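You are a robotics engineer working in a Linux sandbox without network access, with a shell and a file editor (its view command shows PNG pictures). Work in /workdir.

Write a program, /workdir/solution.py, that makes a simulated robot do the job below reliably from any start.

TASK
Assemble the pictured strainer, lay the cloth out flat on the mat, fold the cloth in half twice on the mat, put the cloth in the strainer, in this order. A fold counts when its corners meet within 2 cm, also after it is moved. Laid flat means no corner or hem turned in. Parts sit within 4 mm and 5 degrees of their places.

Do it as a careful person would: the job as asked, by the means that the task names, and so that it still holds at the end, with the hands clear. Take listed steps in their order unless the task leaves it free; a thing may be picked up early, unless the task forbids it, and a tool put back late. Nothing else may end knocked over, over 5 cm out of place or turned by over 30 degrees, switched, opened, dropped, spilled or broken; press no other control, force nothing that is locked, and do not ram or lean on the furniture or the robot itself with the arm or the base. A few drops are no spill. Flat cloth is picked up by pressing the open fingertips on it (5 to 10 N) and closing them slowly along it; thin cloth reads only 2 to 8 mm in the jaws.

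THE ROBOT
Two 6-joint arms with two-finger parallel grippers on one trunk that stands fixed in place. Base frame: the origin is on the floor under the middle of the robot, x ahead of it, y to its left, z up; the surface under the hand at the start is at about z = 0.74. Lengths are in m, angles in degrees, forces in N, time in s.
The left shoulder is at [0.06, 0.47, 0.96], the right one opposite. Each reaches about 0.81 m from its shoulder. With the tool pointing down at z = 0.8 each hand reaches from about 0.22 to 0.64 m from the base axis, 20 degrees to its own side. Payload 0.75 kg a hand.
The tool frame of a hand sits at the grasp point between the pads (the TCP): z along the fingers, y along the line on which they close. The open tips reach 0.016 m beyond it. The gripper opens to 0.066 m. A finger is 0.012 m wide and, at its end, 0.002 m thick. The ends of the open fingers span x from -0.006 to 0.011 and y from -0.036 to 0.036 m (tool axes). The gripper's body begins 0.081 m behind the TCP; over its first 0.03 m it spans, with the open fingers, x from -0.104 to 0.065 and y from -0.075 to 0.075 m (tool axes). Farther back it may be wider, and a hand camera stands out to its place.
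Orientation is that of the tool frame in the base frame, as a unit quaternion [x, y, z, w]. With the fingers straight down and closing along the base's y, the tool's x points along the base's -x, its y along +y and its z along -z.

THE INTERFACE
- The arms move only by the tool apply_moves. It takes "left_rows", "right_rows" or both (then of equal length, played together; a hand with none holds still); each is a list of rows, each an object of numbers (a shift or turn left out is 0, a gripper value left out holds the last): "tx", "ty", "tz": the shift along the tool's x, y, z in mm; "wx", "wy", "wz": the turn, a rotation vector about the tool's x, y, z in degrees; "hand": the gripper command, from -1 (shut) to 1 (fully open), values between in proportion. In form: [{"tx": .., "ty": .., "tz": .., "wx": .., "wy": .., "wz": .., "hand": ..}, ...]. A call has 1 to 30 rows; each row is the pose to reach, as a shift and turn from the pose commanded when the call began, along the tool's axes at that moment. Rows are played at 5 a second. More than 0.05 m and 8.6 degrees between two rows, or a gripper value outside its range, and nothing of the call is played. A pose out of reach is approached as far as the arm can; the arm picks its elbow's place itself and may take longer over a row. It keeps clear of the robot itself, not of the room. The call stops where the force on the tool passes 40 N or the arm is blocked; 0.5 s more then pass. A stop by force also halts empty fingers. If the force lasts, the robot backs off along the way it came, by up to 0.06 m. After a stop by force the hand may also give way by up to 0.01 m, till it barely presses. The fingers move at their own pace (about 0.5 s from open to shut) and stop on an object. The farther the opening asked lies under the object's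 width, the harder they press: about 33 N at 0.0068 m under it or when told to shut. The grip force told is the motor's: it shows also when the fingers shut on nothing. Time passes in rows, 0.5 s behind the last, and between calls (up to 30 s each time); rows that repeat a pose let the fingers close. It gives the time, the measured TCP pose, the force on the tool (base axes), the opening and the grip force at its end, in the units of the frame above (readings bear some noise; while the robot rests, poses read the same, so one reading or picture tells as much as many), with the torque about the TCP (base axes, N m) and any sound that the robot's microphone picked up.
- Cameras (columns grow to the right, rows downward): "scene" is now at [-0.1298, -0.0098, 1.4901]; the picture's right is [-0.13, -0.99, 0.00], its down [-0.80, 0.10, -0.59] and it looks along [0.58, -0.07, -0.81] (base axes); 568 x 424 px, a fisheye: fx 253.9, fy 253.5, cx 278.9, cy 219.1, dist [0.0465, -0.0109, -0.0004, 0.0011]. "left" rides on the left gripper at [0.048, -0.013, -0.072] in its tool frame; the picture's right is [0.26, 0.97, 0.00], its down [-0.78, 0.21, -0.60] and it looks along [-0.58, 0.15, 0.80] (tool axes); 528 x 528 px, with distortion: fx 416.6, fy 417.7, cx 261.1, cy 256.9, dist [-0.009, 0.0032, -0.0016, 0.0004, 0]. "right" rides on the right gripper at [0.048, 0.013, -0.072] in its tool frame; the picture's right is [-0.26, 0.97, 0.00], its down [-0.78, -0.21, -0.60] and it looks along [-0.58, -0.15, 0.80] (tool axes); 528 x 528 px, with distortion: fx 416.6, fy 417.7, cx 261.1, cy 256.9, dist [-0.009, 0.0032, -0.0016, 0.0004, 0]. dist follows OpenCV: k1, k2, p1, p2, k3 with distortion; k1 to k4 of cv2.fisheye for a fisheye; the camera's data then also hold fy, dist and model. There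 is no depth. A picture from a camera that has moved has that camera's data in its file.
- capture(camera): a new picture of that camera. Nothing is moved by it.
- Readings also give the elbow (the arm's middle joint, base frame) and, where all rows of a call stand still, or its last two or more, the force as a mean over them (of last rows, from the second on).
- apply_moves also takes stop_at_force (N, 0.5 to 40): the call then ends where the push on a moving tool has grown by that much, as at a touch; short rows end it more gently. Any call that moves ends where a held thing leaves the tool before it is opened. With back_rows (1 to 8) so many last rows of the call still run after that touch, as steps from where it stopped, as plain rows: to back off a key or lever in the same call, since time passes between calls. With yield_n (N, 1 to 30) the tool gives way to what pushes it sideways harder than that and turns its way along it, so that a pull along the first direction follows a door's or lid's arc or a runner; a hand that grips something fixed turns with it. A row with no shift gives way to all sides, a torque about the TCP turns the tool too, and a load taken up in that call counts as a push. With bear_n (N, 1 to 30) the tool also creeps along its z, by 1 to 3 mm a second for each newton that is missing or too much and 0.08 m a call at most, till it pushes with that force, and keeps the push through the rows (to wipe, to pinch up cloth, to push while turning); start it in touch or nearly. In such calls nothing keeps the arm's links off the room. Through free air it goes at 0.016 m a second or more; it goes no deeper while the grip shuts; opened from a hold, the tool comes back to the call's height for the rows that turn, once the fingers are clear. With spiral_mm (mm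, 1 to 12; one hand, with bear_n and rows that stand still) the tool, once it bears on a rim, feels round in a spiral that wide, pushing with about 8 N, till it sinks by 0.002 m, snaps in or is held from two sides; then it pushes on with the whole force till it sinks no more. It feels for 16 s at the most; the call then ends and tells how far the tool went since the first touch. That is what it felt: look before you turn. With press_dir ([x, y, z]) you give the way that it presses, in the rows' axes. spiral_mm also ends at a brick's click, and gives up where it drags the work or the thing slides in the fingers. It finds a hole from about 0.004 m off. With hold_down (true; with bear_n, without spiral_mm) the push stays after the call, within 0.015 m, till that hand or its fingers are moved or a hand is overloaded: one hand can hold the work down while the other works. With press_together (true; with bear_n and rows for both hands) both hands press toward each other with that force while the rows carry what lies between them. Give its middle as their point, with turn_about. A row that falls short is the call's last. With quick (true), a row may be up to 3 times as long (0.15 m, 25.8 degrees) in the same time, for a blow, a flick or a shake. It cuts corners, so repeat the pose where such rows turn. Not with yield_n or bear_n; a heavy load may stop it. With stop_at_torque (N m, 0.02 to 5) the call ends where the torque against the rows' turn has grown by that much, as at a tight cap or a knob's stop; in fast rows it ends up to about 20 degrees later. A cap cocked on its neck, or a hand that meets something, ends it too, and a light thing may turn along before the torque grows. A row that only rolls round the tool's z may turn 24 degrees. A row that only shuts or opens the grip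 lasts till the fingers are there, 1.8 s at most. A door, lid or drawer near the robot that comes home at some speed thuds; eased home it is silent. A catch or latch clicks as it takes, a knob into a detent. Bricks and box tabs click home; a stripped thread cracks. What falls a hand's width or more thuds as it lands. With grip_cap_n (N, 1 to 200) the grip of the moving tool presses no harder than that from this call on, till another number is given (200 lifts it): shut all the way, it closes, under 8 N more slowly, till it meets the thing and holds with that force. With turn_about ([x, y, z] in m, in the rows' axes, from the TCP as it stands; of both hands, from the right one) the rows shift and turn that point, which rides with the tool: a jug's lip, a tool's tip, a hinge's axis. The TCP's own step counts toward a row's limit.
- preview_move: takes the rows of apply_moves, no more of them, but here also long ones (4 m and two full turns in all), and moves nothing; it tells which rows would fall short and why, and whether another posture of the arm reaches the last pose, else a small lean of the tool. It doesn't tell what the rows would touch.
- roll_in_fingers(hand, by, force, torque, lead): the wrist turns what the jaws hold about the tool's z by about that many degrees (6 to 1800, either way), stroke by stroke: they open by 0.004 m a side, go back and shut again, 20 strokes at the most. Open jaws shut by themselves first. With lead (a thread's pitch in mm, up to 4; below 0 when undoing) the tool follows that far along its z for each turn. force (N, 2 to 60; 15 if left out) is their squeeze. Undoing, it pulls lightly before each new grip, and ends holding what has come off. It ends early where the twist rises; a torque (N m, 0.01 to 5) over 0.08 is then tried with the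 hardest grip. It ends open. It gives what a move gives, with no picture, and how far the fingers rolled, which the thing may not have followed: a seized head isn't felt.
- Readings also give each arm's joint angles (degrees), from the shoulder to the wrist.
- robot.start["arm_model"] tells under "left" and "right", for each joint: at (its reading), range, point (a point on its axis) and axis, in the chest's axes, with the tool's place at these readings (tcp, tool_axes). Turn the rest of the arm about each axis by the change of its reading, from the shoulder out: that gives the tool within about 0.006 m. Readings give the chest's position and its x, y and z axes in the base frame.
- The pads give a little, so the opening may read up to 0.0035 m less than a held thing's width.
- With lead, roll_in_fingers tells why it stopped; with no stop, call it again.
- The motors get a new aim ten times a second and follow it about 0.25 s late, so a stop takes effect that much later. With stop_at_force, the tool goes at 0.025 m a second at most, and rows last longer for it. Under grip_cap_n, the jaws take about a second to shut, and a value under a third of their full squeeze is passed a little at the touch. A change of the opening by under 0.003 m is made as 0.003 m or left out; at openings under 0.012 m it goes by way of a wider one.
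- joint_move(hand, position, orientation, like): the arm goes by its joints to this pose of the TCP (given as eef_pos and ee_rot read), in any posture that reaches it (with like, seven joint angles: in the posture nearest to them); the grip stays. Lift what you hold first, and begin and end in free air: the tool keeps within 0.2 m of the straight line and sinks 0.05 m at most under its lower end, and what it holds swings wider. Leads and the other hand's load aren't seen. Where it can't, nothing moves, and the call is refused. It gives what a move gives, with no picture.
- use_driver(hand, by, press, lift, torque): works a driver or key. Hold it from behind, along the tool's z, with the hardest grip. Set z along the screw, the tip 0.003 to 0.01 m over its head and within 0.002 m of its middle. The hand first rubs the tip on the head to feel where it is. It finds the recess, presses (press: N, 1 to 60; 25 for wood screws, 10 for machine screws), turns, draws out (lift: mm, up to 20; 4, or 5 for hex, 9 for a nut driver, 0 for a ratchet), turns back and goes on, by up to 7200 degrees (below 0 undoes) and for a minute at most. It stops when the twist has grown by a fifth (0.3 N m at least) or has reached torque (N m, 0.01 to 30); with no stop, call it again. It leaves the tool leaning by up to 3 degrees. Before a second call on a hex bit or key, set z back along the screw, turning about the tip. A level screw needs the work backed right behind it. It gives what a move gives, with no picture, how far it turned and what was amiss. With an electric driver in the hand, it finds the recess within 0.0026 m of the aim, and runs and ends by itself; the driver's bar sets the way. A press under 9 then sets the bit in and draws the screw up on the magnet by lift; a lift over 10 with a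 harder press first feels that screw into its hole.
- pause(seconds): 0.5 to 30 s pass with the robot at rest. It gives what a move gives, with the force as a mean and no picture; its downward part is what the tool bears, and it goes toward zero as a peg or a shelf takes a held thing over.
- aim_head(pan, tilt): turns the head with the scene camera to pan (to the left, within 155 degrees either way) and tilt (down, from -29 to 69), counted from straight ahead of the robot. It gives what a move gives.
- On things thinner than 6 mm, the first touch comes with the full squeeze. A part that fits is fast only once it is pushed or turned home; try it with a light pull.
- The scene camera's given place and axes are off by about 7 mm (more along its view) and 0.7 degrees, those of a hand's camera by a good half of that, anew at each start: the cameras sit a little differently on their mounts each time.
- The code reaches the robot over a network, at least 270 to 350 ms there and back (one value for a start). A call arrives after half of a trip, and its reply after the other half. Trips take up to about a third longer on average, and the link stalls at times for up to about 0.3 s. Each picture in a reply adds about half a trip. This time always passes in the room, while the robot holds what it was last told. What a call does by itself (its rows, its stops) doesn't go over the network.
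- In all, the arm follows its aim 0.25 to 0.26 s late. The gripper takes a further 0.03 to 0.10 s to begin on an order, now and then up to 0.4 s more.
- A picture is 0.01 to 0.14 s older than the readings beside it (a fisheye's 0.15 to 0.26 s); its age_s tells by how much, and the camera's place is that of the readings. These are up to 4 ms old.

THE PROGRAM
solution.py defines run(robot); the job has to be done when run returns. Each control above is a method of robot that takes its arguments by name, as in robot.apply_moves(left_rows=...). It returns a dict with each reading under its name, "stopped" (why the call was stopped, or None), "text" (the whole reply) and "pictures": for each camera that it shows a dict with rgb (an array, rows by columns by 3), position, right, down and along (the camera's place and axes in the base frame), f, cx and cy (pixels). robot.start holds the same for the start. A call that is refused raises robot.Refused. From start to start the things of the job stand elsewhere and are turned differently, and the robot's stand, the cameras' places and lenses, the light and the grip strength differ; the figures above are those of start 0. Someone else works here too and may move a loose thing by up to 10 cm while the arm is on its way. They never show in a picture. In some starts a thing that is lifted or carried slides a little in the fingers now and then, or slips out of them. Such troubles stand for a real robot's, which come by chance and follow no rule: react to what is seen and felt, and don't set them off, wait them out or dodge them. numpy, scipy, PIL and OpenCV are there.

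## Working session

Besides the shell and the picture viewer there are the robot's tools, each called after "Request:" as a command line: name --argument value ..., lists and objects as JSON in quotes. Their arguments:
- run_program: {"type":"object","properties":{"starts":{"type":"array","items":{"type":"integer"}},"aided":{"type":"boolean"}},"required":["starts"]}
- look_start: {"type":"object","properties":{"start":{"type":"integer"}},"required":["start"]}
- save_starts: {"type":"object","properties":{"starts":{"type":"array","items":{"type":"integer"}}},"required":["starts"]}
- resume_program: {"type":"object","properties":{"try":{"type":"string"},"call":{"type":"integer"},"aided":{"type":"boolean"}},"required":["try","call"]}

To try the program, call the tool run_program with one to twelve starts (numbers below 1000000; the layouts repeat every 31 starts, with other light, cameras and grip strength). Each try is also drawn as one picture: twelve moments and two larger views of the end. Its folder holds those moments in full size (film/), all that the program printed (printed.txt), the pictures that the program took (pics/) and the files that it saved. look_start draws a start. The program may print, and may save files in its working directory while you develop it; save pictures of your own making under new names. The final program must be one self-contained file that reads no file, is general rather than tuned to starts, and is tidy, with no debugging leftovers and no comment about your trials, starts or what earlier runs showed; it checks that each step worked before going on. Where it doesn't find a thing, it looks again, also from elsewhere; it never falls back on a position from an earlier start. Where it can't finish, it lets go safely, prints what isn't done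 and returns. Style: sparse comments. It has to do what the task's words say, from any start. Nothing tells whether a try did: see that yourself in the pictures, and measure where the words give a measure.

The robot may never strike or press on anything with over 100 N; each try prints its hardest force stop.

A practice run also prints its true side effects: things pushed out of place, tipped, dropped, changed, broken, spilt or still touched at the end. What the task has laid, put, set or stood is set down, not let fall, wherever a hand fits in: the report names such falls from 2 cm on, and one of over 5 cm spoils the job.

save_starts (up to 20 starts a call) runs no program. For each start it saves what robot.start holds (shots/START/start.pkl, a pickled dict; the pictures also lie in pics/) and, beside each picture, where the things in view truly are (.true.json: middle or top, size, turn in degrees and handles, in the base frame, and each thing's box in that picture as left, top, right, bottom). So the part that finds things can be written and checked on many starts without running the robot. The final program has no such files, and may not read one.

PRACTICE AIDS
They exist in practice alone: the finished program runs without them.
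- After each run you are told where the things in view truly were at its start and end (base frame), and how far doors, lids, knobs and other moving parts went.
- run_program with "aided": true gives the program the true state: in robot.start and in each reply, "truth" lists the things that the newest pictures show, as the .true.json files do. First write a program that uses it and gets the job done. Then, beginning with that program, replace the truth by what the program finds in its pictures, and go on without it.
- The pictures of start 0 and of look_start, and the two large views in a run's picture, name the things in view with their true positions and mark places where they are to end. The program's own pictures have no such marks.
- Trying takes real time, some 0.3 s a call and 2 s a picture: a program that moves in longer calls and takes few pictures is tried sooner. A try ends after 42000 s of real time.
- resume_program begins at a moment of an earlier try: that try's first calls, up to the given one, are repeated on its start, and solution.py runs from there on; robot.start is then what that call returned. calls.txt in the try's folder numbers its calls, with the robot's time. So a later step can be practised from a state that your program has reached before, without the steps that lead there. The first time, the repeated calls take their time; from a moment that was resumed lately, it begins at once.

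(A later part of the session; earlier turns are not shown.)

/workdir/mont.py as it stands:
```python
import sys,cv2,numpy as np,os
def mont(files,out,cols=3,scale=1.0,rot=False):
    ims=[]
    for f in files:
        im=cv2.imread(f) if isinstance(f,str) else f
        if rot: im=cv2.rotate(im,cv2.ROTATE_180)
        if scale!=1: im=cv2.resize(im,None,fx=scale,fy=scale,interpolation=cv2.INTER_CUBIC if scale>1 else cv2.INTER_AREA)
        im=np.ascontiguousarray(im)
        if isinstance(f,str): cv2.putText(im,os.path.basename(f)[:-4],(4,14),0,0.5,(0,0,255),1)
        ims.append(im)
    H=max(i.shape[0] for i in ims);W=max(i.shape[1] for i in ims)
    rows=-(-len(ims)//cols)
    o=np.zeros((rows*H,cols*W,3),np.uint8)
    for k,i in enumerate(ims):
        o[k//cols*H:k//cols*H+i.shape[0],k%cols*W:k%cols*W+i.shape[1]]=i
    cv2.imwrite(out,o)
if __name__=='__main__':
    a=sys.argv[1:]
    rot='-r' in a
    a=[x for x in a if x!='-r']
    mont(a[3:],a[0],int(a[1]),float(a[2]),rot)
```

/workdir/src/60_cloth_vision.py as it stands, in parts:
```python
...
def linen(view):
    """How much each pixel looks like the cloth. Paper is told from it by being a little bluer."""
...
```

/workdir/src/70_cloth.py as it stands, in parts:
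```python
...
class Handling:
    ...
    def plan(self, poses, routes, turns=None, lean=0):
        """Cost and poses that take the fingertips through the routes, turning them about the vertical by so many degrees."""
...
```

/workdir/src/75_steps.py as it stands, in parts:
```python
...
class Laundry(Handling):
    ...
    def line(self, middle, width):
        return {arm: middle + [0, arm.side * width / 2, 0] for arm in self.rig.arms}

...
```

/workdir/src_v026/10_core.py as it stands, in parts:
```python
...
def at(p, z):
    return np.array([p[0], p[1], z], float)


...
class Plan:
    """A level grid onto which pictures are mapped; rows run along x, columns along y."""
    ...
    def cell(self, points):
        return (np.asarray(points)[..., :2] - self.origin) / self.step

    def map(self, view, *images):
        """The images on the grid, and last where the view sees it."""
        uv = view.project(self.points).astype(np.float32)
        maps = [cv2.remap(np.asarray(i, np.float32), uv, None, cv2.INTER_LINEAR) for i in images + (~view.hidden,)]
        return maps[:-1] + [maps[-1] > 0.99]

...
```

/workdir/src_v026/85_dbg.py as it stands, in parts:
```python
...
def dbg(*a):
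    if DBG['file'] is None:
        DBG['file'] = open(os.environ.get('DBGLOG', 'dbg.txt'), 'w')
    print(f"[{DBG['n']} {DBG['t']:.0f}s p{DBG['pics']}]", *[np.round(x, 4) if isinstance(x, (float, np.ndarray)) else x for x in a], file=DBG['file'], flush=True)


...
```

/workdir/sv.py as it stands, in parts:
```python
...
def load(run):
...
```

```bash
cd /workdir && cat src/20_arm.py
```

```text
# ---------------------------------------------------------------- arms

JOINTS = [0, 1, 3, 4, 5, 6]
FULL_OPEN = 0.066
TIP = 0.016
# The soft joints: spring rates, sag per N m of gravity torque and half the friction band.
STIFFNESS = np.array([43.0, 265.0, 227.0, 10.4, 37.0, 10.4])
SAG = np.radians([0.0, 0.19, 0.22, 1.6, 0.6, 0.0])
BAND = np.radians([0.22, 0.58, 0.35, 0.08, 0.05, 0.2])
# Spread of the unknown errors: the arm's base pose, the joints' zeros and the camera's mount.
ERROR_SPREAD = np.r_[[0.005] * 3, [0.01] * 3, [0.015] * 3, [0.05] * 3, [0.003] * 3, [0.005] * 3]
SAFE_HEIGHT = 0.87
TRUNK = [(0.171, 0.6, 0.85), (0.15, 0.19, 0.97)]
FOREARM_RADIUS = 0.03
HAND = Shape([[(-8, -22, -30), (8, 22, 0)], [(-18, -46, -81), (18, 46, -30)], [(-35, -76, -102), (35, 76, -76)],
              [(-122, -25, -150), (0, 25, -100)], [(30, -27, -100), (65, 27, -66)], [(-35, -35, -230), (35, 35, -100)]],
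             None, spacing=15)
HAND_CORNERS = np.array([corner for box in HAND.boxes for corner in itertools.product(*box.T)])


def tips(T):
    return apply(T, [0, 0, TIP])


def hand_gap(A, B):
    return min(HAND.distance(A, apply(B, HAND.points)), HAND.distance(B, apply(A, HAND.points)))


def arm_gap(joints):
    """The least distance between the two arms' hands and forearms at these joint angles."""
    hands = [arm.tool(q) for arm, q in joints.items()]
    forearms = [np.linspace(*arm.chain(q)[1][[2, 4]], 20) for arm, q in joints.items()]
    return min(hand_gap(*hands), *(HAND.distance(T, line) - FOREARM_RADIUS for T, line in zip(hands, forearms[::-1])))


class Arm:
    """Kinematics, calibration and command state of one arm. Joint angles are as the motors read them."""

    def __init__(self, name, start):
        model = start['arm_model'][name]
        chest = np.array(start['chest position'])
        self.name = name
        self.side = 1 if name == 'left' else -1
        self.home = np.radians(model['at'])[JOINTS]
        self.limits = np.radians(model['range'])[JOINTS]
        self.points = np.array(model['point'])[JOINTS] + chest
        self.axes = unit(np.array(model['axis'])[JOINTS])
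        self.tcp = pose(np.array(model['tcp']) + chest, orthonormal(np.array(model['tool_axes']).T))
        self.shoulder = self.points[1]
        camera = View(start['pictures'][name], 1)
        self.given_mount, self.lens = inverse(self.tcp) @ camera.given, (camera.f, camera.c)
        self.set_errors(np.zeros(18))
        self.q = self.goal = self.aim = self.home.copy()
        self.lost = True
        self.way = np.zeros(6)
        self.bias = np.zeros(6)
        self.width = start[name + '_width']
        self.balance = np.ones(3)
        self.fingers = None

    def set_errors(self, errors):
        self.base = nudged(pose(self.shoulder), errors[:6]) @ pose(-self.shoulder)
        self.zeros = errors[6:12]
        self.mount = nudged(self.given_mount, errors[12:])

    def chain(self, q):
        R, t = np.eye(3), np.zeros(3)
        points, axes = np.empty((6, 3)), np.empty((6, 3))
        for i in range(6):
            points[i], axes[i] = R @ self.points[i] + t, R @ self.axes[i]
            Q = turn(axes[i] * (q[i] - self.home[i]))
            R, t = Q @ R, Q @ (t - points[i]) + points[i]
        return pose(t, R) @ self.tcp, points, axes

    def jacobian(self, q):
        T, points, axes = self.chain(q)
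        return T, np.r_[np.cross(axes, T[:3, 3] - points).T, axes.T]

    def solve(self, target, q):
        """Joint angles that put the nominal chain at the target, or None."""
        for _ in range(30):
            T, J = self.jacobian(q)
            error = difference(target, T)
            if np.abs(error).max() < 2e-5:
                return q
            step = np.linalg.solve(J.T @ J + 1e-6 * np.eye(6), J.T @ error)
            q = q + step * min(1, 0.6 / np.abs(step).max())
        return None

    def tool(self, q=None):
        """Where the tool truly is."""
        return self.base @ self.chain((self.q if q is None else q) + self.zeros)[0]

    def reach(self, T, near=None, margin=3.0):
        """Joint angles for a true tool pose, elbow up and clear of the trunk, limits and singularities, or None."""
        target = inverse(self.base) @ T
        wrist = apply(target, [0, 0, -norm(self.points[4] - self.tcp[:3, 3])])
        if (np.abs(wrist) < [0.18, 0.25, 1.09]).all():
            return None
        wrist = wrist - self.shoulder
        if norm(wrist) > norm(self.points[2] - self.shoulder) + norm(self.points[4] - self.points[2]):
            return None
        if near is None:
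            q = np.radians([heading(wrist) * self.axes[0, 2], 20, 95, 0, 50, 0])
            seed, _, axes = self.chain(q)
            q[5] = difference(target, seed)[3:] @ axes[5]
        else:
            q = near + self.zeros
        q = self.solve(target, q)
        if q is None:
            return None
        q = wrap(q, 2 * np.pi) - self.zeros
        low = np.maximum(self.limits[:, 0], np.radians([-180, -180, 22, -130, 8, -180]))
        high = np.minimum(self.limits[:, 1], np.radians([180, 180, 165, 130, 180, 180]))
        if not np.all((q > low + np.radians(margin)) & (q < high - np.radians(margin))):
            return None
        hand = np.abs(apply(self.chain(q)[0], HAND_CORNERS))
        return None if any((hand < np.add(box, 0.001 * margin)).all(1).any() for box in TRUNK) else q

    def command(self, q, force):
        """The joint command that brings the arm to q against gravity and friction, and pushes with force."""
        T, points, axes = self.chain(q)
        masses = [((points[1] + points[2]) / 2, 0.8, 1), ((points[2] + points[4]) / 2, 0.7, 2),
                  (points[4] + 0.09 * T[:3, 2], 0.6, 5)]
        gravity = sum((np.cross(p - points, -9.8 * m * UP) * axes).sum(1) * (np.arange(6) <= last)
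                      for p, m, last in masses)
        torque = np.cross(axes, T[:3, 3] - points) @ force
        return q - SAG * gravity + BAND * self.way + self.bias + torque / STIFFNESS

    def read(self, reply):
        q = np.radians(reply[self.name + '_joint angles'])[JOINTS]
        T, J = self.jacobian(q)
        error = np.array(reply[self.name + '_eef_pos']) - T[:3, 3]
        self.q = q + J[:3].T @ np.linalg.solve(J[:3] @ J[:3].T + 0.01 * np.eye(3), error)
        self.width = reply[self.name + '_width']
        self.grip_force = reply[self.name + '_grasp_force']

    def bearing(self, p):
        return heading(np.asarray(p)[:2] - self.shoulder[:2])

    def drawn_in(self, T, distance):
        return shifted(T, -toward(self.bearing(T[:3, 3])) * distance)

    def leaned_out(self, R, p, degrees):
        return turn(np.cross(toward(self.bearing(p)), UP) * np.radians(degrees)) @ R

    def viewpoint(self, target, R, distance, pixel_row=-0.2):
        """The tool pose from which the hand camera sees the target, a little off the fingers' side of the picture."""
        ray = R @ self.mount[:3, :3] @ unit([0, pixel_row, 1])
        return pose(target - ray * distance - R @ self.mount[:3, 3], R)


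class Rig:
    """The robot: both arms, in true poses, and the cameras."""

    def __init__(self, robot):
        self.robot = robot
        self.left, self.right = self.arms = Arm('left', robot.start), Arm('right', robot.start)
        self.scene_error = np.zeros(6)
        self.scene_balance = np.ones(3)
        self.stopped = None
        self.holding = []

    def other(self, arm):
        return self.right if arm is self.left else self.left

    def take(self, reply):
        for arm in self.arms:
            arm.read(reply)
        self.stopped = reply['stopped'] or next((line for line in reply['text'].splitlines() if 'out of reach' in line), None)

    def look(self, arm=None):
        """A picture of the arm's hand camera, or of the scene camera."""
        name = arm.name if arm else 'scene'
        picture = self.robot.capture(camera=name)['pictures'][name]
        if arm is None:
            view = View(picture, self.scene_balance)
            view.T = nudged(view.given, self.scene_error)
        else:
            view = View(picture, arm.balance, arm.fingers)
            q = arm.solve(view.given @ inverse(arm.given_mount), arm.q)
            view.q = arm.q = arm.q if q is None else q
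            view.T = arm.tool() @ arm.mount
        view.arm = arm
        dbg_view(view)  # DBG
        return view

    def rise(self, arm, height, width=None):
        """Straight up, drawing in toward the shoulder if the arm would not reach."""
        T = arm.tool(arm.goal)
        for inward in np.arange(0, 0.2, 0.01):
            goal = arm.drawn_in(shifted(T, UP * height), inward)
            if arm.reach(goal, arm.goal) is not None:
                return self.move(arm, goal, step=0.025, width=width)

    def look_at(self, arm, target, yaw, lean, distance, pixel_row=-0.1):
        """A picture of the target from the reachable pose nearest to the wanted one."""
        for extra in (0, 4, 8, 12, 16, 20, 24, 28, 32, 36, 40, 45, 50, -8, -16, -24):
            R = arm.leaned_out(tool_down(yaw, lean), target, extra)
            T = arm.viewpoint(target, R, distance + 0.002 * max(extra, 0), pixel_row)
            if T[2, 3] > SAFE_HEIGHT and arm.reach(T, margin=4) is not None and self.way({arm: T}):
                self.go({arm: T})
                return [self.look(arm)]
        return []

    def rest(self, seconds):
        self.take(self.robot.pause(seconds=seconds))

    def sync(self, arm, q):
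        """Go to q by a joint move, after which the commanded pose is known."""
        arm.way, arm.bias = np.sign(q - arm.q), np.zeros(6)
        aim = arm.command(q, np.zeros(3))
        T = arm.chain(aim)[0]
        with contextlib.suppress(self.robot.Refused):
            self.take(self.robot.joint_move(hand=arm.name, position=T[:3, 3].tolist(),
                                            orientation=Rotation.from_matrix(T[:3, :3]).as_quat().tolist(),
                                            like=np.insert(np.degrees(aim), 2, 0.0).tolist()))
            arm.goal, arm.aim, arm.lost = q, aim, False

    def play(self, paths, widths=None, forces=None, **options):
        """Follow joint paths of equal length. Widths and forces may be given per arm, as one value or one per row."""
        count = len(next(iter(paths.values())))
        aims, grips = {}, {}
        for arm, path in paths.items():
            push = np.broadcast_to((forces or {}).get(arm, np.zeros(3)), (count, 3))
            aims[arm] = [arm.aim]
            for before, q, force in zip([arm.goal] + list(path), path, push):
                arm.way = np.where(np.abs(q - before) > np.radians(0.03), np.sign(q - before), arm.way)
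                aims[arm].append(arm.command(q, force))
            if (widths or {}).get(arm) is not None:
                grips[arm] = np.broadcast_to(widths[arm], count)
            arm.goal = path[-1]
        rows = []
        for i in range(count):
            steps = [difference(arm.chain(a[i + 1])[0], arm.chain(a[i])[0]) for arm, a in aims.items()]
            parts = int(max(max(norm(s[:3]) / 0.048, np.degrees(norm(s[3:])) / 8.3) for s in steps)) + 1
            rows += [(i, {arm: a[i] + (a[i + 1] - a[i]) * k / parts for arm, a in aims.items()})
                     for k in range(1, parts + 1)]
        for first in range(0, len(rows), 30):
            batch = rows[first:first + 30]
            call = {arm.name + '_rows': [self.row(arm, row[arm], grips[arm][i] if arm in grips else None)
                                         for i, row in batch] for arm in paths}
            self.take(self.robot.apply_moves(**call, **options))
            for arm in paths:
                arm.aim = batch[-1][1][arm]
            dbg_play(self, paths, forces, first + 30 >= len(rows))  # DBG
            if self.stopped:
                for arm in paths:
                    arm.goal, arm.lost, arm.bias = arm.q, True, np.zeros(6)
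                    arm.aim = arm.command(arm.q, np.zeros(3))
                return False
        return True

    @staticmethod
    def row(arm, aim, width):
        step = inverse(arm.chain(arm.aim)[0]) @ arm.chain(aim)[0]
        values = np.r_[step[:3, 3] * 1000, np.degrees(rotvec(step[:3, :3]))]
        row = dict(zip(('tx', 'ty', 'tz', 'wx', 'wy', 'wz'), values.tolist()))
        if width is not None:
            row['hand'] = float(np.clip(2 * width / FULL_OPEN - 1, -1, 1))
        return row

    @staticmethod
    def lines(routes, step, begin=None):
        """Joint paths along straight lines through each arm's poses, all arms passing them together."""
        paths = {arm: [begin[arm] if begin else arm.goal] for arm in routes}
        for leg in zip(*routes.values()):
            starts = [arm.tool(paths[arm][-1]) for arm in routes]
            moves = [difference(T, S) for T, S in zip(leg, starts)]
            count = int(max(max(norm(m[:3]) / step, np.degrees(norm(m[3:])) / 7) for m in moves)) + 1
            for arm, S, m in zip(routes, starts, moves):
                for k in range(1, count + 1):
                    T = nudged(S, m * k / count)
                    detours = (D for d in np.arange(0, 0.08, 0.003) for D in (arm.drawn_in(T, d), shifted(T, [d / 2, 0, 0])))
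                    q = next((q for q in (arm.reach(D, paths[arm][-1], margin=0) for D in detours) if q is not None), None)
                    if q is None or np.abs(q - paths[arm][-1]).max() > 1:
                        raise Failed(f'the {arm.name} arm does not reach its way')
                    paths[arm].append(q)
        return {arm: path[1:] for arm, path in paths.items()}

    def follow(self, routes, step=0.035, **options):
        for arm, route in routes.items():
            arm.bias = arm.bias * np.exp(-norm(route[-1][:3, 3] - arm.tool(arm.goal)[:3, 3]) / 0.1)
        return self.play(self.lines(routes, step), **options)

    def move(self, arm, *poses, step=0.035, width=None, force=np.zeros(3), **options):
        return self.follow({arm: poses}, step, widths={arm: width}, forces={arm: force}, **options)

    def travel(self, goals, widths=None):
        """Free moves by the joints, for hands that are above the things on the table."""
        paths = {}
        for arm, T in goals.items():
            q = arm.reach(T, margin=0)
            if q is None:
                raise Failed(f'the {arm.name} arm does not reach its goal')
            if arm.lost:
                self.sync(arm, arm.q)
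            paths[arm], arm.bias = q, np.zeros(6)
        count = 1
        for arm, q in paths.items():
            marks = [arm.tool(arm.goal + (q - arm.goal) * t) for t in np.linspace(0, 1, 9)]
            moves = np.array([difference(b, a) for a, b in zip(marks, marks[1:])])
            count = max(count, int(8 * max(norm(moves[:, :3]).max() / 0.044, np.degrees(norm(moves[:, 3:]).max()) / 7.8)) + 1)
        return self.play({arm: np.linspace(arm.goal, q, count + 1)[1:] for arm, q in paths.items()},
                         widths if isinstance(widths, dict) else dict.fromkeys(paths, widths))

    def way(self, goals):
        """Stages of free moves to the goals in which the arms keep apart, or None."""
        def apart(stages):
            joints = [{arm: arm.goal for arm in self.arms}]
            for stage in stages:
                joints.append(joints[-1] | {arm: arm.reach(T, margin=0) for arm, T in stage.items()})
            return all(q is not None for qs in joints for q in qs.values()) and all(
                arm_gap({arm: a[arm] + (b[arm] - a[arm]) * t for arm in a}) > least
                for a, b in zip(joints, joints[1:]) for t in np.linspace(0.1, 1, 12))

        least = min(0.008, arm_gap({arm: arm.goal for arm in self.arms}))
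        free = [arm for arm in self.arms if arm not in self.holding]
        back = {arm: shifted(arm.tool(arm.goal), [0, 0.09 * arm.side, 0.01]) for arm in free}
        short = {arm: shifted(T, [0, 0.09 * arm.side, 0.01]) for arm, T in goals.items()}
        parked = {arm: self.parked(arm) for arm in free}
        ways = [[goals], [short, goals], [back, goals], [back, short, goals], [parked, goals], [back, parked, goals],
                [parked, short, goals]]
        return next(filter(apart, ways), None)

    def go(self, goals, widths=FULL_OPEN):
        """Free moves at a safe height; a free arm makes room."""
        for _ in range(3):
            for arm in self.arms:
                if arm not in self.holding and tips(arm.tool())[2] < SAFE_HEIGHT - 0.025:
                    self.rise(arm, SAFE_HEIGHT - tips(arm.tool(arm.goal))[2])
            way = self.way(goals)
            dbg('NO WAY') if not way else None  # DBG
            if way and all(self.travel(stage, widths) for stage in way):
                return
            for arm in set(self.arms) - set(self.holding):
                with contextlib.suppress(Failed):
                    self.move(arm, shifted(arm.tool(arm.goal), [0, 0.05 * arm.side, 0]))
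        raise Failed('the hands are in each other\'s way')

    def settle(self, arms, tolerance=0.001, turn_tolerance=0.5, tries=4):
        """Correct what sag and friction have left between the arms and their goals."""
        for _ in range(tries):
            off = [arm for arm in arms if not self.arrived(arm, tolerance, turn_tolerance)]
            if not off:
                return True
            for arm in off:
                error = arm.goal - arm.q
                error[np.abs(error) < np.radians([0.05, 0.05, 0.05, 0.12, 0.08, 0.25])] = 0
                arm.way = np.where(error * arm.way > 0, arm.way, np.where(error == 0, arm.way, np.sign(error) * 0.9))
                arm.bias = arm.bias + 0.7 * np.clip(error, -0.04, 0.04)
            self.play({arm: [arm.goal] for arm in off})
        return all(self.arrived(arm, tolerance, turn_tolerance) for arm in arms)

    @staticmethod
    def arrived(arm, tolerance, turn_tolerance):
        error = difference(arm.tool(arm.goal), arm.tool())
        return norm(error[:3]) < tolerance and np.degrees(norm(error[3:])) < turn_tolerance

    def grip(self, arms, width, force=np.zeros(3), **options):
        return self.play({arm: [arm.goal] for arm in arms}, {arm: width for arm in arms},
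                         {arm: force for arm in arms}, **options)

    @staticmethod
    def parked(arm):
        return pose([0.34, 0.56 * arm.side, 0.98], tool_down(0))

    def park(self, *arms):
        away = [arm for arm in arms or self.arms if norm(difference(arm.tool(), self.parked(arm))) > 0.05 or arm.width < 0.06]
        if away:
            self.go({arm: self.parked(arm) for arm in away})
```

```bash
cd /workdir && cat src/85_dbg.py; cat sp.py; cat build.py; cat rr.sh; cat exp/r4.py
```

```text
# ---- debugging (development builds only)
import pickle, time, os, traceback, gc, ctypes
LIBC = ctypes.CDLL(None); LIBC.mallopt(-3, 131072); LIBC.mallopt(-1, 131072); LIBC.mallopt(-8, 1)
DBG = dict(hems=0, limit=1e9, calls=[], notes=[], t=0.0, truth={}, n=0, pics=0, file=None, draw=os.environ.get('DRAW'))
np.set_printoptions(suppress=True, precision=4, linewidth=200)


def dbg(*a):
    if DBG['file'] is None:
        DBG['file'] = open(os.environ.get('DBGLOG', 'dbg.txt'), 'w')
    print(f"[{DBG['n']} {DBG['t']:.0f}s p{DBG['pics']}]", *[np.round(x, 4) if isinstance(x, (float, np.ndarray)) else x for x in a], file=DBG['file'], flush=True)


def note(tag, **k):
    DBG['notes'].append((tag, DBG['n'], k))


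def dbg_view(view):
    view.index = DBG['pics']
    note('view', index=view.index, T=view.T, arm=view.arm.name if view.arm else None, cloth=DBG['truth'].get('cloth'))


def dbg_play(rig, paths, forces, last):
    if rig.stopped:
        dbg('STOPPED', rig.stopped)
    for arm in paths:
        if last:
            note('play', arm=arm.name, goal=arm.goal, q=arm.q, aim=arm.aim, way=arm.way, bias=arm.bias, n=len(paths[arm]), force=(forces or {}).get(arm), T=arm.tool(), G=arm.tool(arm.goal), width=arm.width)


def dbg_fit(pairs, T, seen, agree):
    if DBG['draw']:
        ims = {}
        for (shape, view), e in zip(pairs, seen):
            k = 3 if view.fisheye else 1.5
            if view not in ims:
                ims[view] = cv2.resize(np.ascontiguousarray(view.raw[..., ::-1]), None, fx=k, fy=k, interpolation=cv2.INTER_CUBIC)
            for pts, col in ((shape.outline(view, T)[1], (255, 0, 0)), (e[1], (0, 0, 255))):
                for u in pts:
                    cv2.circle(ims[view], tuple(int(x) for x in np.clip(((u + .5) * k - .5) * 8, -9999, 99999)), 9, col, -1, cv2.LINE_AA, 3)
        DBG['fits'] = DBG.get('fits', 0) + 1
        for view, im in ims.items():
            cv2.putText(im, f'{agree:.2f}', (5, 40), 0, 0.8, (0, 255, 255), 2)
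            cv2.imwrite(f"{DBG['draw']}/fit_{DBG['fits']:03d}_{view.index:03d}.png", im)


def mm(d):
    return np.round(np.asarray(d) * ([1000] * 3 + [57.3] * 3)[:np.shape(d)[-1]], 1)


def dbg_image(name, im):
    if DBG['draw']:
        cv2.imwrite(f"{DBG['draw']}/{name}_{DBG['pics']:03d}.png", im)


def truth(name):
    return DBG['truth'].get(name)


class Recorder:
    def __init__(s, robot):
        s.robot, s.start, s.Refused = robot, robot.start, robot.Refused
        s.keep(robot.start)

    def keep(s, r):
        DBG['t'] = r.get('time_s', DBG['t'])
        names = {t['name'] for t in r.get('truth') or []}
        for n in names:
            DBG['truth'][n] = [t for t in r['truth'] if t['name'] == n]

    def __getattr__(s, name):
        def call(**k):
            try:
                r = getattr(s.robot, name)(**k)
            except s.Refused as e:
                DBG['calls'].append((name, k, str(e))); dbg('REFUSED', name, e)
                raise
            if name == 'capture':
                gc.collect(); LIBC.malloc_trim(0)
            DBG['n'] += 1; DBG["pics"] += len(r.get("pictures", {})); s.keep(r)
            DBG['calls'].append((name, k, {a: (b if a != 'pictures' else {c: {x: y for x, y in p.items() if x != 'rgb'} for c, p in b.items()}) for a, b in r.items()}))
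            if 'sound' in r['text'] or 'heard' in r['text']:
                dbg('SOUND', [l for l in r['text'].split('\n') if 'sound' in l or 'heard' in l])
            return r
        return call


def recorded(fn):
    def run(robot):
        t0 = time.process_time()
        try:
            fn(Recorder(robot))
        except BaseException:
            dbg(traceback.format_exc())
            raise
        finally:
            dbg('cpu', time.process_time() - t0)
            if not os.environ.get('DBGLOG'):
                pickle.dump((robot.start, DBG['calls'], DBG['notes']), open('log.pkl', 'wb'))
    return run



def last_force(arm):
    return [c for c in DBG['calls'] if not isinstance(c[2], str)][-1][2].get(arm.name + '_ft_force')


def dbg_sight(s):
    note('sight', views=[v.index for v in s.views], centre=s.plan.points[s.plan.shape[0] // 2, s.plan.shape[1] // 2], cloth=DBG['truth'].get('cloth'))
    if DBG['draw']:
        ims = []
        for v in s.views:
            rgb, seen = s.plan.map(v, v.rgb)
            im = np.ascontiguousarray(np.uint8(np.clip(rgb * seen[..., None], 0, 255))[..., ::-1])
            c = np.round(s.plan.cell(s.outline)).astype(int)
            im[c[:, 0], c[:, 1]] = (255, 0, 0)
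            ims.append(im[::-1, ::-1])
        cv2.imwrite(f"{DBG['draw']}/sight_{DBG['pics']:03d}.png", np.hstack(ims))


SIGS = {0: (.275, .09, 1.066), 1: (.363, .208, 1.044), 2: (.418, .251, .985), 3: (.281, .069, 1.068), 4: (.328, .13, .984), 5: (.343, .087, 1.006), 6: (.333, .12, 1.039), 7: (.328, .132, 1.026), 8: (.275, .091, 1.062), 9: (.324, .144, 1.061), 10: (.336, .111, 1.033), 11: (.355, .221, 1.027), 12: (.374, .239, .985), 13: (.322, .146, 1.0), 14: (.321, .15, 1.04), 15: (.261, .126, 1.073)}


def which(robot):
    return min(SIGS, key=lambda s: norm(np.array(SIGS[s]) - robot.start['left_eef_pos']))


def true_corners(mat):
    c = np.array(truth('cloth')[0]['own_corners'])
    return apply(mat, c - truth('mat')[0]['top'])


def show(tag, mat):
    c = true_corners(mat)
    dbg(tag, 'open', truth('cloth')[0]['lies_open'], 'top', truth('cloth')[0]['top_z'], np.round((c - [0, mat[1, 3], MAT_TOP]) * 1000).astype(int).tolist(),
        'sides', np.round(norm(c - np.roll(c, -1, 0)) * 1000).astype(int))
    return c


def restore(robot):
    import zlib, base64
    states = pickle.loads(zlib.decompress(base64.b64decode(STATES)))
    st = states[min(states, key=lambda k: abs(k - robot.start['time_s']))] if robot.start['time_s'] else states[-1 - which(robot)]
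    rig = Rig.__new__(Rig)
    rig.robot, rig.stopped, rig.holding = robot, None, []
    rig.left, rig.right = rig.arms = Arm.__new__(Arm), Arm.__new__(Arm)
    rig.scene_error, rig.scene_balance = st['scene']
    for arm, name in zip(rig.arms, ('left', 'right')):
        arm.lens = (np.array([417., 417.]), np.array([261., 257.]))
        arm.__dict__.update(st['arms'][name])
    rig.rest(0.5)
    for arm in rig.arms:
        arm.goal, arm.lost = arm.q, True
    DBG['truth'] = {**st['truth'], **DBG['truth']}
    dbg('restored', st['start'])
    note('cal', mat=st['mat'], cams={a.name: (a.balance, a.fingers) for a in rig.arms} | {'scene': (rig.scene_balance, None)}, true_mat=np.array(truth('mat')[0]['top']))
    return rig, st['mat'], st['sieve']



def dbg_cloth(tag, work, pairs=None):
    if not truth('cloth'):
        return
    c = true_corners(work.mat)
    DBG['corners'] = c
    if pairs is None:
        return show(tag, work.mat)
    dbg(tag, 'open', truth('cloth')[0]['lies_open'], 'gaps', [(mm(c[a] - c[b]).round().astype(int).tolist(), int(round((c[a, 2] - MAT_TOP) * 1000))) for a, b in pairs],
        'most', int(1000 * norm(c[:, None] - c[None]).max()), mm(c - [0, work.mat[1, 3], MAT_TOP]).round().astype(int).tolist())


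def dbg_ids(work, p, count=1):
    return np.argsort(norm(true_corners(work.mat)[:, :2] - p[:2]))[:count].tolist() if truth('cloth') else [0] * count


def dbg_off(work, p):
    return int(1000 * norm(true_corners(work.mat)[:, :2] - p[:2]).min()) if truth('cloth') else -1


def dbg_widths(work):
    return [round(arm.width * 1000, 1) for arm in work.rig.arms]


class Overtime(Exception):
    pass


def dbg_time():
    if DBG['t'] > DBG['limit']:
        raise Overtime


def dbg_pairs(work, crease, closing):
    """Each corner on one side of the crease with the corner nearest to its mirror image."""
    if not truth('cloth'):
        return []
    c, n = true_corners(work.mat), toward(closing)
    side = (c - crease) @ n
    order = np.argsort(side)
    mirror = c - 2 * side[:, None] * n
    a, b = order[:2]; p, q = order[2:]
    return [(a, p), (b, q)] if norm(mirror[a] - c[p]) + norm(mirror[b] - c[q]) < norm(mirror[a] - c[q]) + norm(mirror[b] - c[p]) else [(a, q), (b, p)]


def dbg_flat(work):
    c = true_corners(work.mat)
    return truth('cloth')[0]['lies_open'] >= 0.94 and norm(c - np.roll(c, -1, 0)).min() > 0.244 and np.ptp(norm(c - np.roll(c, -1, 0))) < 0.025
"""sp.py cols scale half RUN:p,p ... : plan views of the sights that end with these pictures, true corners marked with their height"""
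import sv,sys,cv2,numpy as np
from mont import mont
m=sv.m; ims=[]; half=float(sys.argv[3])
for spec in sys.argv[4:]:
    run,idx=spec.split(':'); mat,get,S=sv.load(run)
    for p in map(int,idx.split(',')):
        i,vs,centre,c=[s for s in S if s[0]<=p][-1]
        views=[get(j) for j in vs]
        plan=m.Plan(m.at((c.max(0)+c.min(0))/2,m.MAT_TOP),half,half,0.0007); im=np.ascontiguousarray(sv.mosaic(views,plan)[::-1,::-1])
        for k,q in enumerate(c):
            u=tuple(plan.shape[0]-1-int(x) for x in np.round(plan.cell(q))[::-1])
            cv2.circle(im,u,3,(255,0,0),-1); cv2.putText(im,str(int(1000*(q[2]-m.MAT_TOP))),tuple(np.add(u,4)),0,0.7,(255,0,0),2)
        cv2.putText(im,f'{run[4:].replace("start","s")} p{i}',(4,20),0,0.7,(0,0,255),2); ims.append(im)
mont(ims,'/workdir/v/a.png',int(sys.argv[1]),float(sys.argv[2]))
"""build.py MAIN [final | RUN:CALL...]: concatenates src/ with the given main into solution.py; starts embed stored calibrations"""
import sys,glob,re,pickle,zlib,base64
main=sys.argv[1]; final=sys.argv[2:]==['final']
parts=[f for f in sorted(glob.glob('/workdir/src/[0-8]*.py')) if not(final and 'dbg' in f)]+main.split('+')
s=''.join(open(f).read() for f in parts)
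if final: s=''.join(l for l in s.splitlines(True) if not l.rstrip().endswith('# DBG')); s=re.sub(r'\n{4,}','\n\n\n',s).rstrip()+'\n'
else:
    states={}
    for spec in sys.argv[2:]:
        if spec=='fresh':
            for g in glob.glob('/workdir/state/*.pkl'):
                st=pickle.load(open(g,'rb'))[1]; states[-1-st['start']]=dict(st,truth={'mat':st['truth']['mat']})
            continue
        run,call=spec.split(':'); t=[float(l.split()[1]) for l in open(f'/workdir/runs/{run}/calls.txt') if l.split()[0]==call][0]
        states[t]=pickle.load(open(f"/workdir/state/{re.search(r'start([0-9]+)',run)[1]}.pkl",'rb'))[1]
    s+='\n\nrun = recorded(run)\nSTATES = '+repr(base64.b64encode(zlib.compress(pickle.dumps(states))).decode())+'\n'
open('/workdir/solution.py','w').write(s); compile(s,'solution.py','exec')
#!/bin/bash
# rr.sh MAIN 'dict options' RUN:CALL...
printf '\n\nOPTIONS = dict(%s)\n' "$2" > /tmp/opt.py
m=$1; shift; shift
python3 build.py $m+/tmp/opt.py "$@"


def report(work, tag, done, radius):
    sight = work.find(work.folded, radius if done else 0.19)
    q, sides, stray = sight.rectangle()
    dbg_cloth(tag, work, DBG['pairs'] or []); dbg('shape', done, sight.area, np.round(sides * 1000), stray)
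    return sight


def run(robot):
    rig, mat, sieve = restore(robot)
    work = Laundry(rig, mat, sieve)
    work.way = work.first_way = toward(180)
    VARIANT.update(OPTIONS)
    try:
        sight = work.find(at(true_corners(mat).mean(0) - [0.067, 0, 0], MAT_TOP), 0.17)
        sight = report(work, 'FOLD2', work.fold_again(sight), 0.14)
        if norm(DBG['corners'][:, None] - DBG['corners'][None]).max() < 0.035:
            report(work, 'MOVED', work.stow(sight, work.folded), 0.14)
    except Exception as e:
        dbg('FAILED', e, traceback.format_exc()); print('FAILED', e)
```

```bash
cd /workdir && cat sv.py && grep -n "def hull" -A12 src/*.py && cat > an40.py <<'E'
import sv,sys,cv2,numpy as np
from mont import mont
m=sv.m; ims=[]
for s in (1,3,4,5,6,7,8,9):
    mat,get,S=sv.load(f'030_start{s}')
    ps=[int(l.split()[2][1:-1]) for l in open(f'runs/030_start{s}/dbg.txt') if 'FOLD1' in l]
    i,vs,centre,c=[x for x in S if x[0]<=ps[0]][-1]
    edge=mat[0,3]-m.MAT_HALF-0.042
    for j in vs:
        v=get(j); plan=m.Plan(m.at([0.33,c[:,1].mean()-0.06],m.MAT_TOP),0.2,0.15,0.001)
        rgb,L,light,seen=plan.map(v,v.rgb,m.linen(v),v.light)
        x=plan.points[...,0]
        on=(x>edge+0.01)&(x<edge+0.1)&(L>0.9)&seen; off=(x<edge-0.04)&seen
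        print(s,j,'cloth',np.percentile(light[on],[5,50,95]).round(2),'floor',np.percentile(light[off],[5,50,99]).round(2), 'floorL', (L[off]>.5).mean().round(2))
        im=np.ascontiguousarray(np.uint8(np.clip(rgb*seen[...,None],0,255))[::-1,::-1,::-1]); 
        for q in c:
            cc=np.round(plan.cell(q)).astype(int); cv2.circle(im,(plan.shape[1]-1-int(cc[1]),plan.shape[0]-1-int(cc[0])),2,(255,0,0),-1)
        r=plan.shape[0]-1-int(round(plan.cell([edge,0])[0])); cv2.line(im,(0,r),(20,r),(0,0,255),1)
        ims.append(im)
mont(ims,'/workdir/v/a.png',6,0.9)
E
python3 an40.py
```

```text
"""Offline access to the Sights of a run: sights(run) -> list of (pic index, views, centre, true corners)"""
import replay,pickle,numpy as np,cv2,sys,os
from pv import pics
m=replay.module()
def load(run):
    start,calls,notes=pickle.load(open(f'/workdir/runs/{run}/log.pkl','rb'))
    P=pics(run); metas=[(c,p) for call in calls if not isinstance(call[2],str) for c,p in call[2]['pictures'].items()]
    N={k['index']:k for t,n,k in notes if t=='view'}
    def raw(i):
        p=dict(metas[i-1][1]); p['rgb']=cv2.imread(P[i-1])[...,::-1].copy(); return p
    cache=f'/workdir/runs/{run}/cal.pkl'
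    for t,n,k in notes:
        if t=='cal': pickle.dump((k['mat'],k['cams'],k['true_mat']),open(cache,'wb'))
    if not os.path.exists(cache):
        dbg=m.dbg; m.dbg=lambda *a:None; m.DBG['pics']=0
        rec=m.Recorder(replay.Fake('/workdir/runs/'+run)); rig=m.Rig(rec); mat=m.calibrate(rig); m.dbg=dbg
        pickle.dump((mat,{a.name:(a.balance,a.fingers) for a in rig.arms}|{'scene':(rig.scene_balance,None)},np.array(m.truth('mat')[0]['top']) if m.truth('mat') else None),open(cache,'wb'))
    mat,cams,true_mat=pickle.load(open(cache,'rb'))
    def get(i):
        v=m.View(raw(i),*cams[metas[i-1][0]]); v.T=N[i]['T']; v.index=i; v.name=metas[i-1][0]; return v
    out=[]
    for t,n,k in notes:
        if t=='sight':
            c=m.apply(mat,np.array(k['cloth'][0]['own_corners'])-true_mat) if k['cloth'] else None
            out.append((k['views'][-1] if k['views'] else 0,k['views'],k['centre'],c))
    return mat,get,out
def mosaic(views,plan):
    best=np.zeros(plan.shape); im=np.zeros(plan.shape+(3,),np.float32)
    for v in views:
        rgb,dark,seen=plan.map(v,v.rgb,v.dark); q=seen*(dark<0.5)*(v.eye[2]-plan.z)/m.norm(plan.points-v.eye)**2
        if not best.any(): q=q*10
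        im[q>best]=rgb[q>best]; best=np.maximum(best,q)
    return np.ascontiguousarray(np.uint8(np.clip(im,0,255))[...,::-1])
def draw(views,centre,c,label,half=0.22,extra=None):
    plan=m.Plan(m.at(centre,m.MAT_TOP),half,half,0.001); im=mosaic(views,plan)
    pt=lambda p:tuple(int(x) for x in np.round(plan.cell(p))[::-1])
    if extra: extra(im,pt)
    im=np.ascontiguousarray(im[::-1,::-1]); pt2=lambda p:tuple(plan.shape[0]-1-x for x in pt(p))
    if c is not None:
        for k,p in enumerate(c): cv2.circle(im,pt2(p),3,(255,0,0),-1); cv2.putText(im,str(k),tuple(np.add(pt2(p),4)),0,0.5,(255,0,0),2)
    cv2.putText(im,label,(4,20),0,0.7,(0,0,255),2); return im
if __name__=='__main__':
    from mont import mont
    ims=[]
    for spec in sys.argv[3:]:
        run,idx=spec.split(':'); mat,get,S=load(run)
        for k in (range(len(S)) if idx=='*' else map(int,idx.split(','))):
            if k<len(S):
                i,vs,centre,c=S[k]; ims.append(draw([get(j) for j in vs],centre if c is None else (c.max(0)+c.min(0))/2,c,f'{run[4:].replace("start","s")} #{k} p{i}'))
    mont(ims,'/workdir/v/a.png',int(sys.argv[1]),float(sys.argv[2]))
src/15_shapes.py:117:def hull(plan, views, feature, alike=()):
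src/15_shapes.py-118-    """The least of a feature over the views that see each cell with none of the like things in their line of sight."""
src/15_shapes.py-119-    least = np.full(plan.shape, np.inf)
src/15_shapes.py-120-    for view in views:
src/15_shapes.py-121-        value, seen = plan.map(view, feature(view))
src/15_shapes.py-122-        for shape, T in alike:
src/15_shapes.py-123-            check = seen & (value > 0.1)
src/15_shapes.py-124-            seen[check] = np.isinf(shape.depth(T, view.eye, plan.points[check]))
src/15_shapes.py-125-        least[seen] = np.minimum(least, value)[seen]
src/15_shapes.py-126-    return np.where(np.isfinite(least), least, 0)
src/15_shapes.py-127-
src/15_shapes.py-128-
src/15_shapes.py-129-def misfit(view, T, edges):
1 21 cloth [4.6  5.09 5.18] floor [3.82 3.99 4.07] floorL 0.12
1 22 cloth [4.67 5.21 5.3 ] floor [4.22 4.39 4.52] floorL 0.22
3 19 cloth [4.77 5.21 5.29] floor [4.03 4.29 4.54] floorL 0.2
3 20 cloth [4.78 5.35 5.42] floor [4.34 4.54 4.62] floorL 0.09
4 21 cloth [4.52 5.16 5.22] floor [3.91 4.03 4.14] floorL 0.23
4 22 cloth [4.52 5.18 5.23] floor [4.08 4.25 4.54] floorL 0.79
5 18 cloth [4.67 5.21 5.28] floor [4.03 4.29 4.53] floorL 0.19
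5 19 cloth [4.76 5.33 5.41] floor [4.37 4.51 4.62] floorL 0.05
6 27 cloth [4.65 5.29 5.35] floor [4.12 4.26 4.58] floorL 0.13
6 28 cloth [4.68 5.26 5.33] floor [4.03 4.23 4.35] floorL 0.88
7 25 cloth [4.68 5.15 5.2 ] floor [3.92 4.   4.18] floorL 0.2
7 26 cloth [4.74 5.28 5.33] floor [4.17 4.4  4.63] floorL 1.0
8 19 cloth [4.68 5.36 5.45] floor [4.21 4.47 4.65] floorL 0.19
8 20 cloth [4.74 5.27 5.38] floor [4.2  4.51 4.7 ] floorL 0.2
9 27 cloth [4.51 5.15 5.25] floor [3.97 4.2  4.39] floorL 0.46
9 28 cloth [4.52 5.11 5.2 ] floor [4.14 4.3  4.47] floorL 0.0
```

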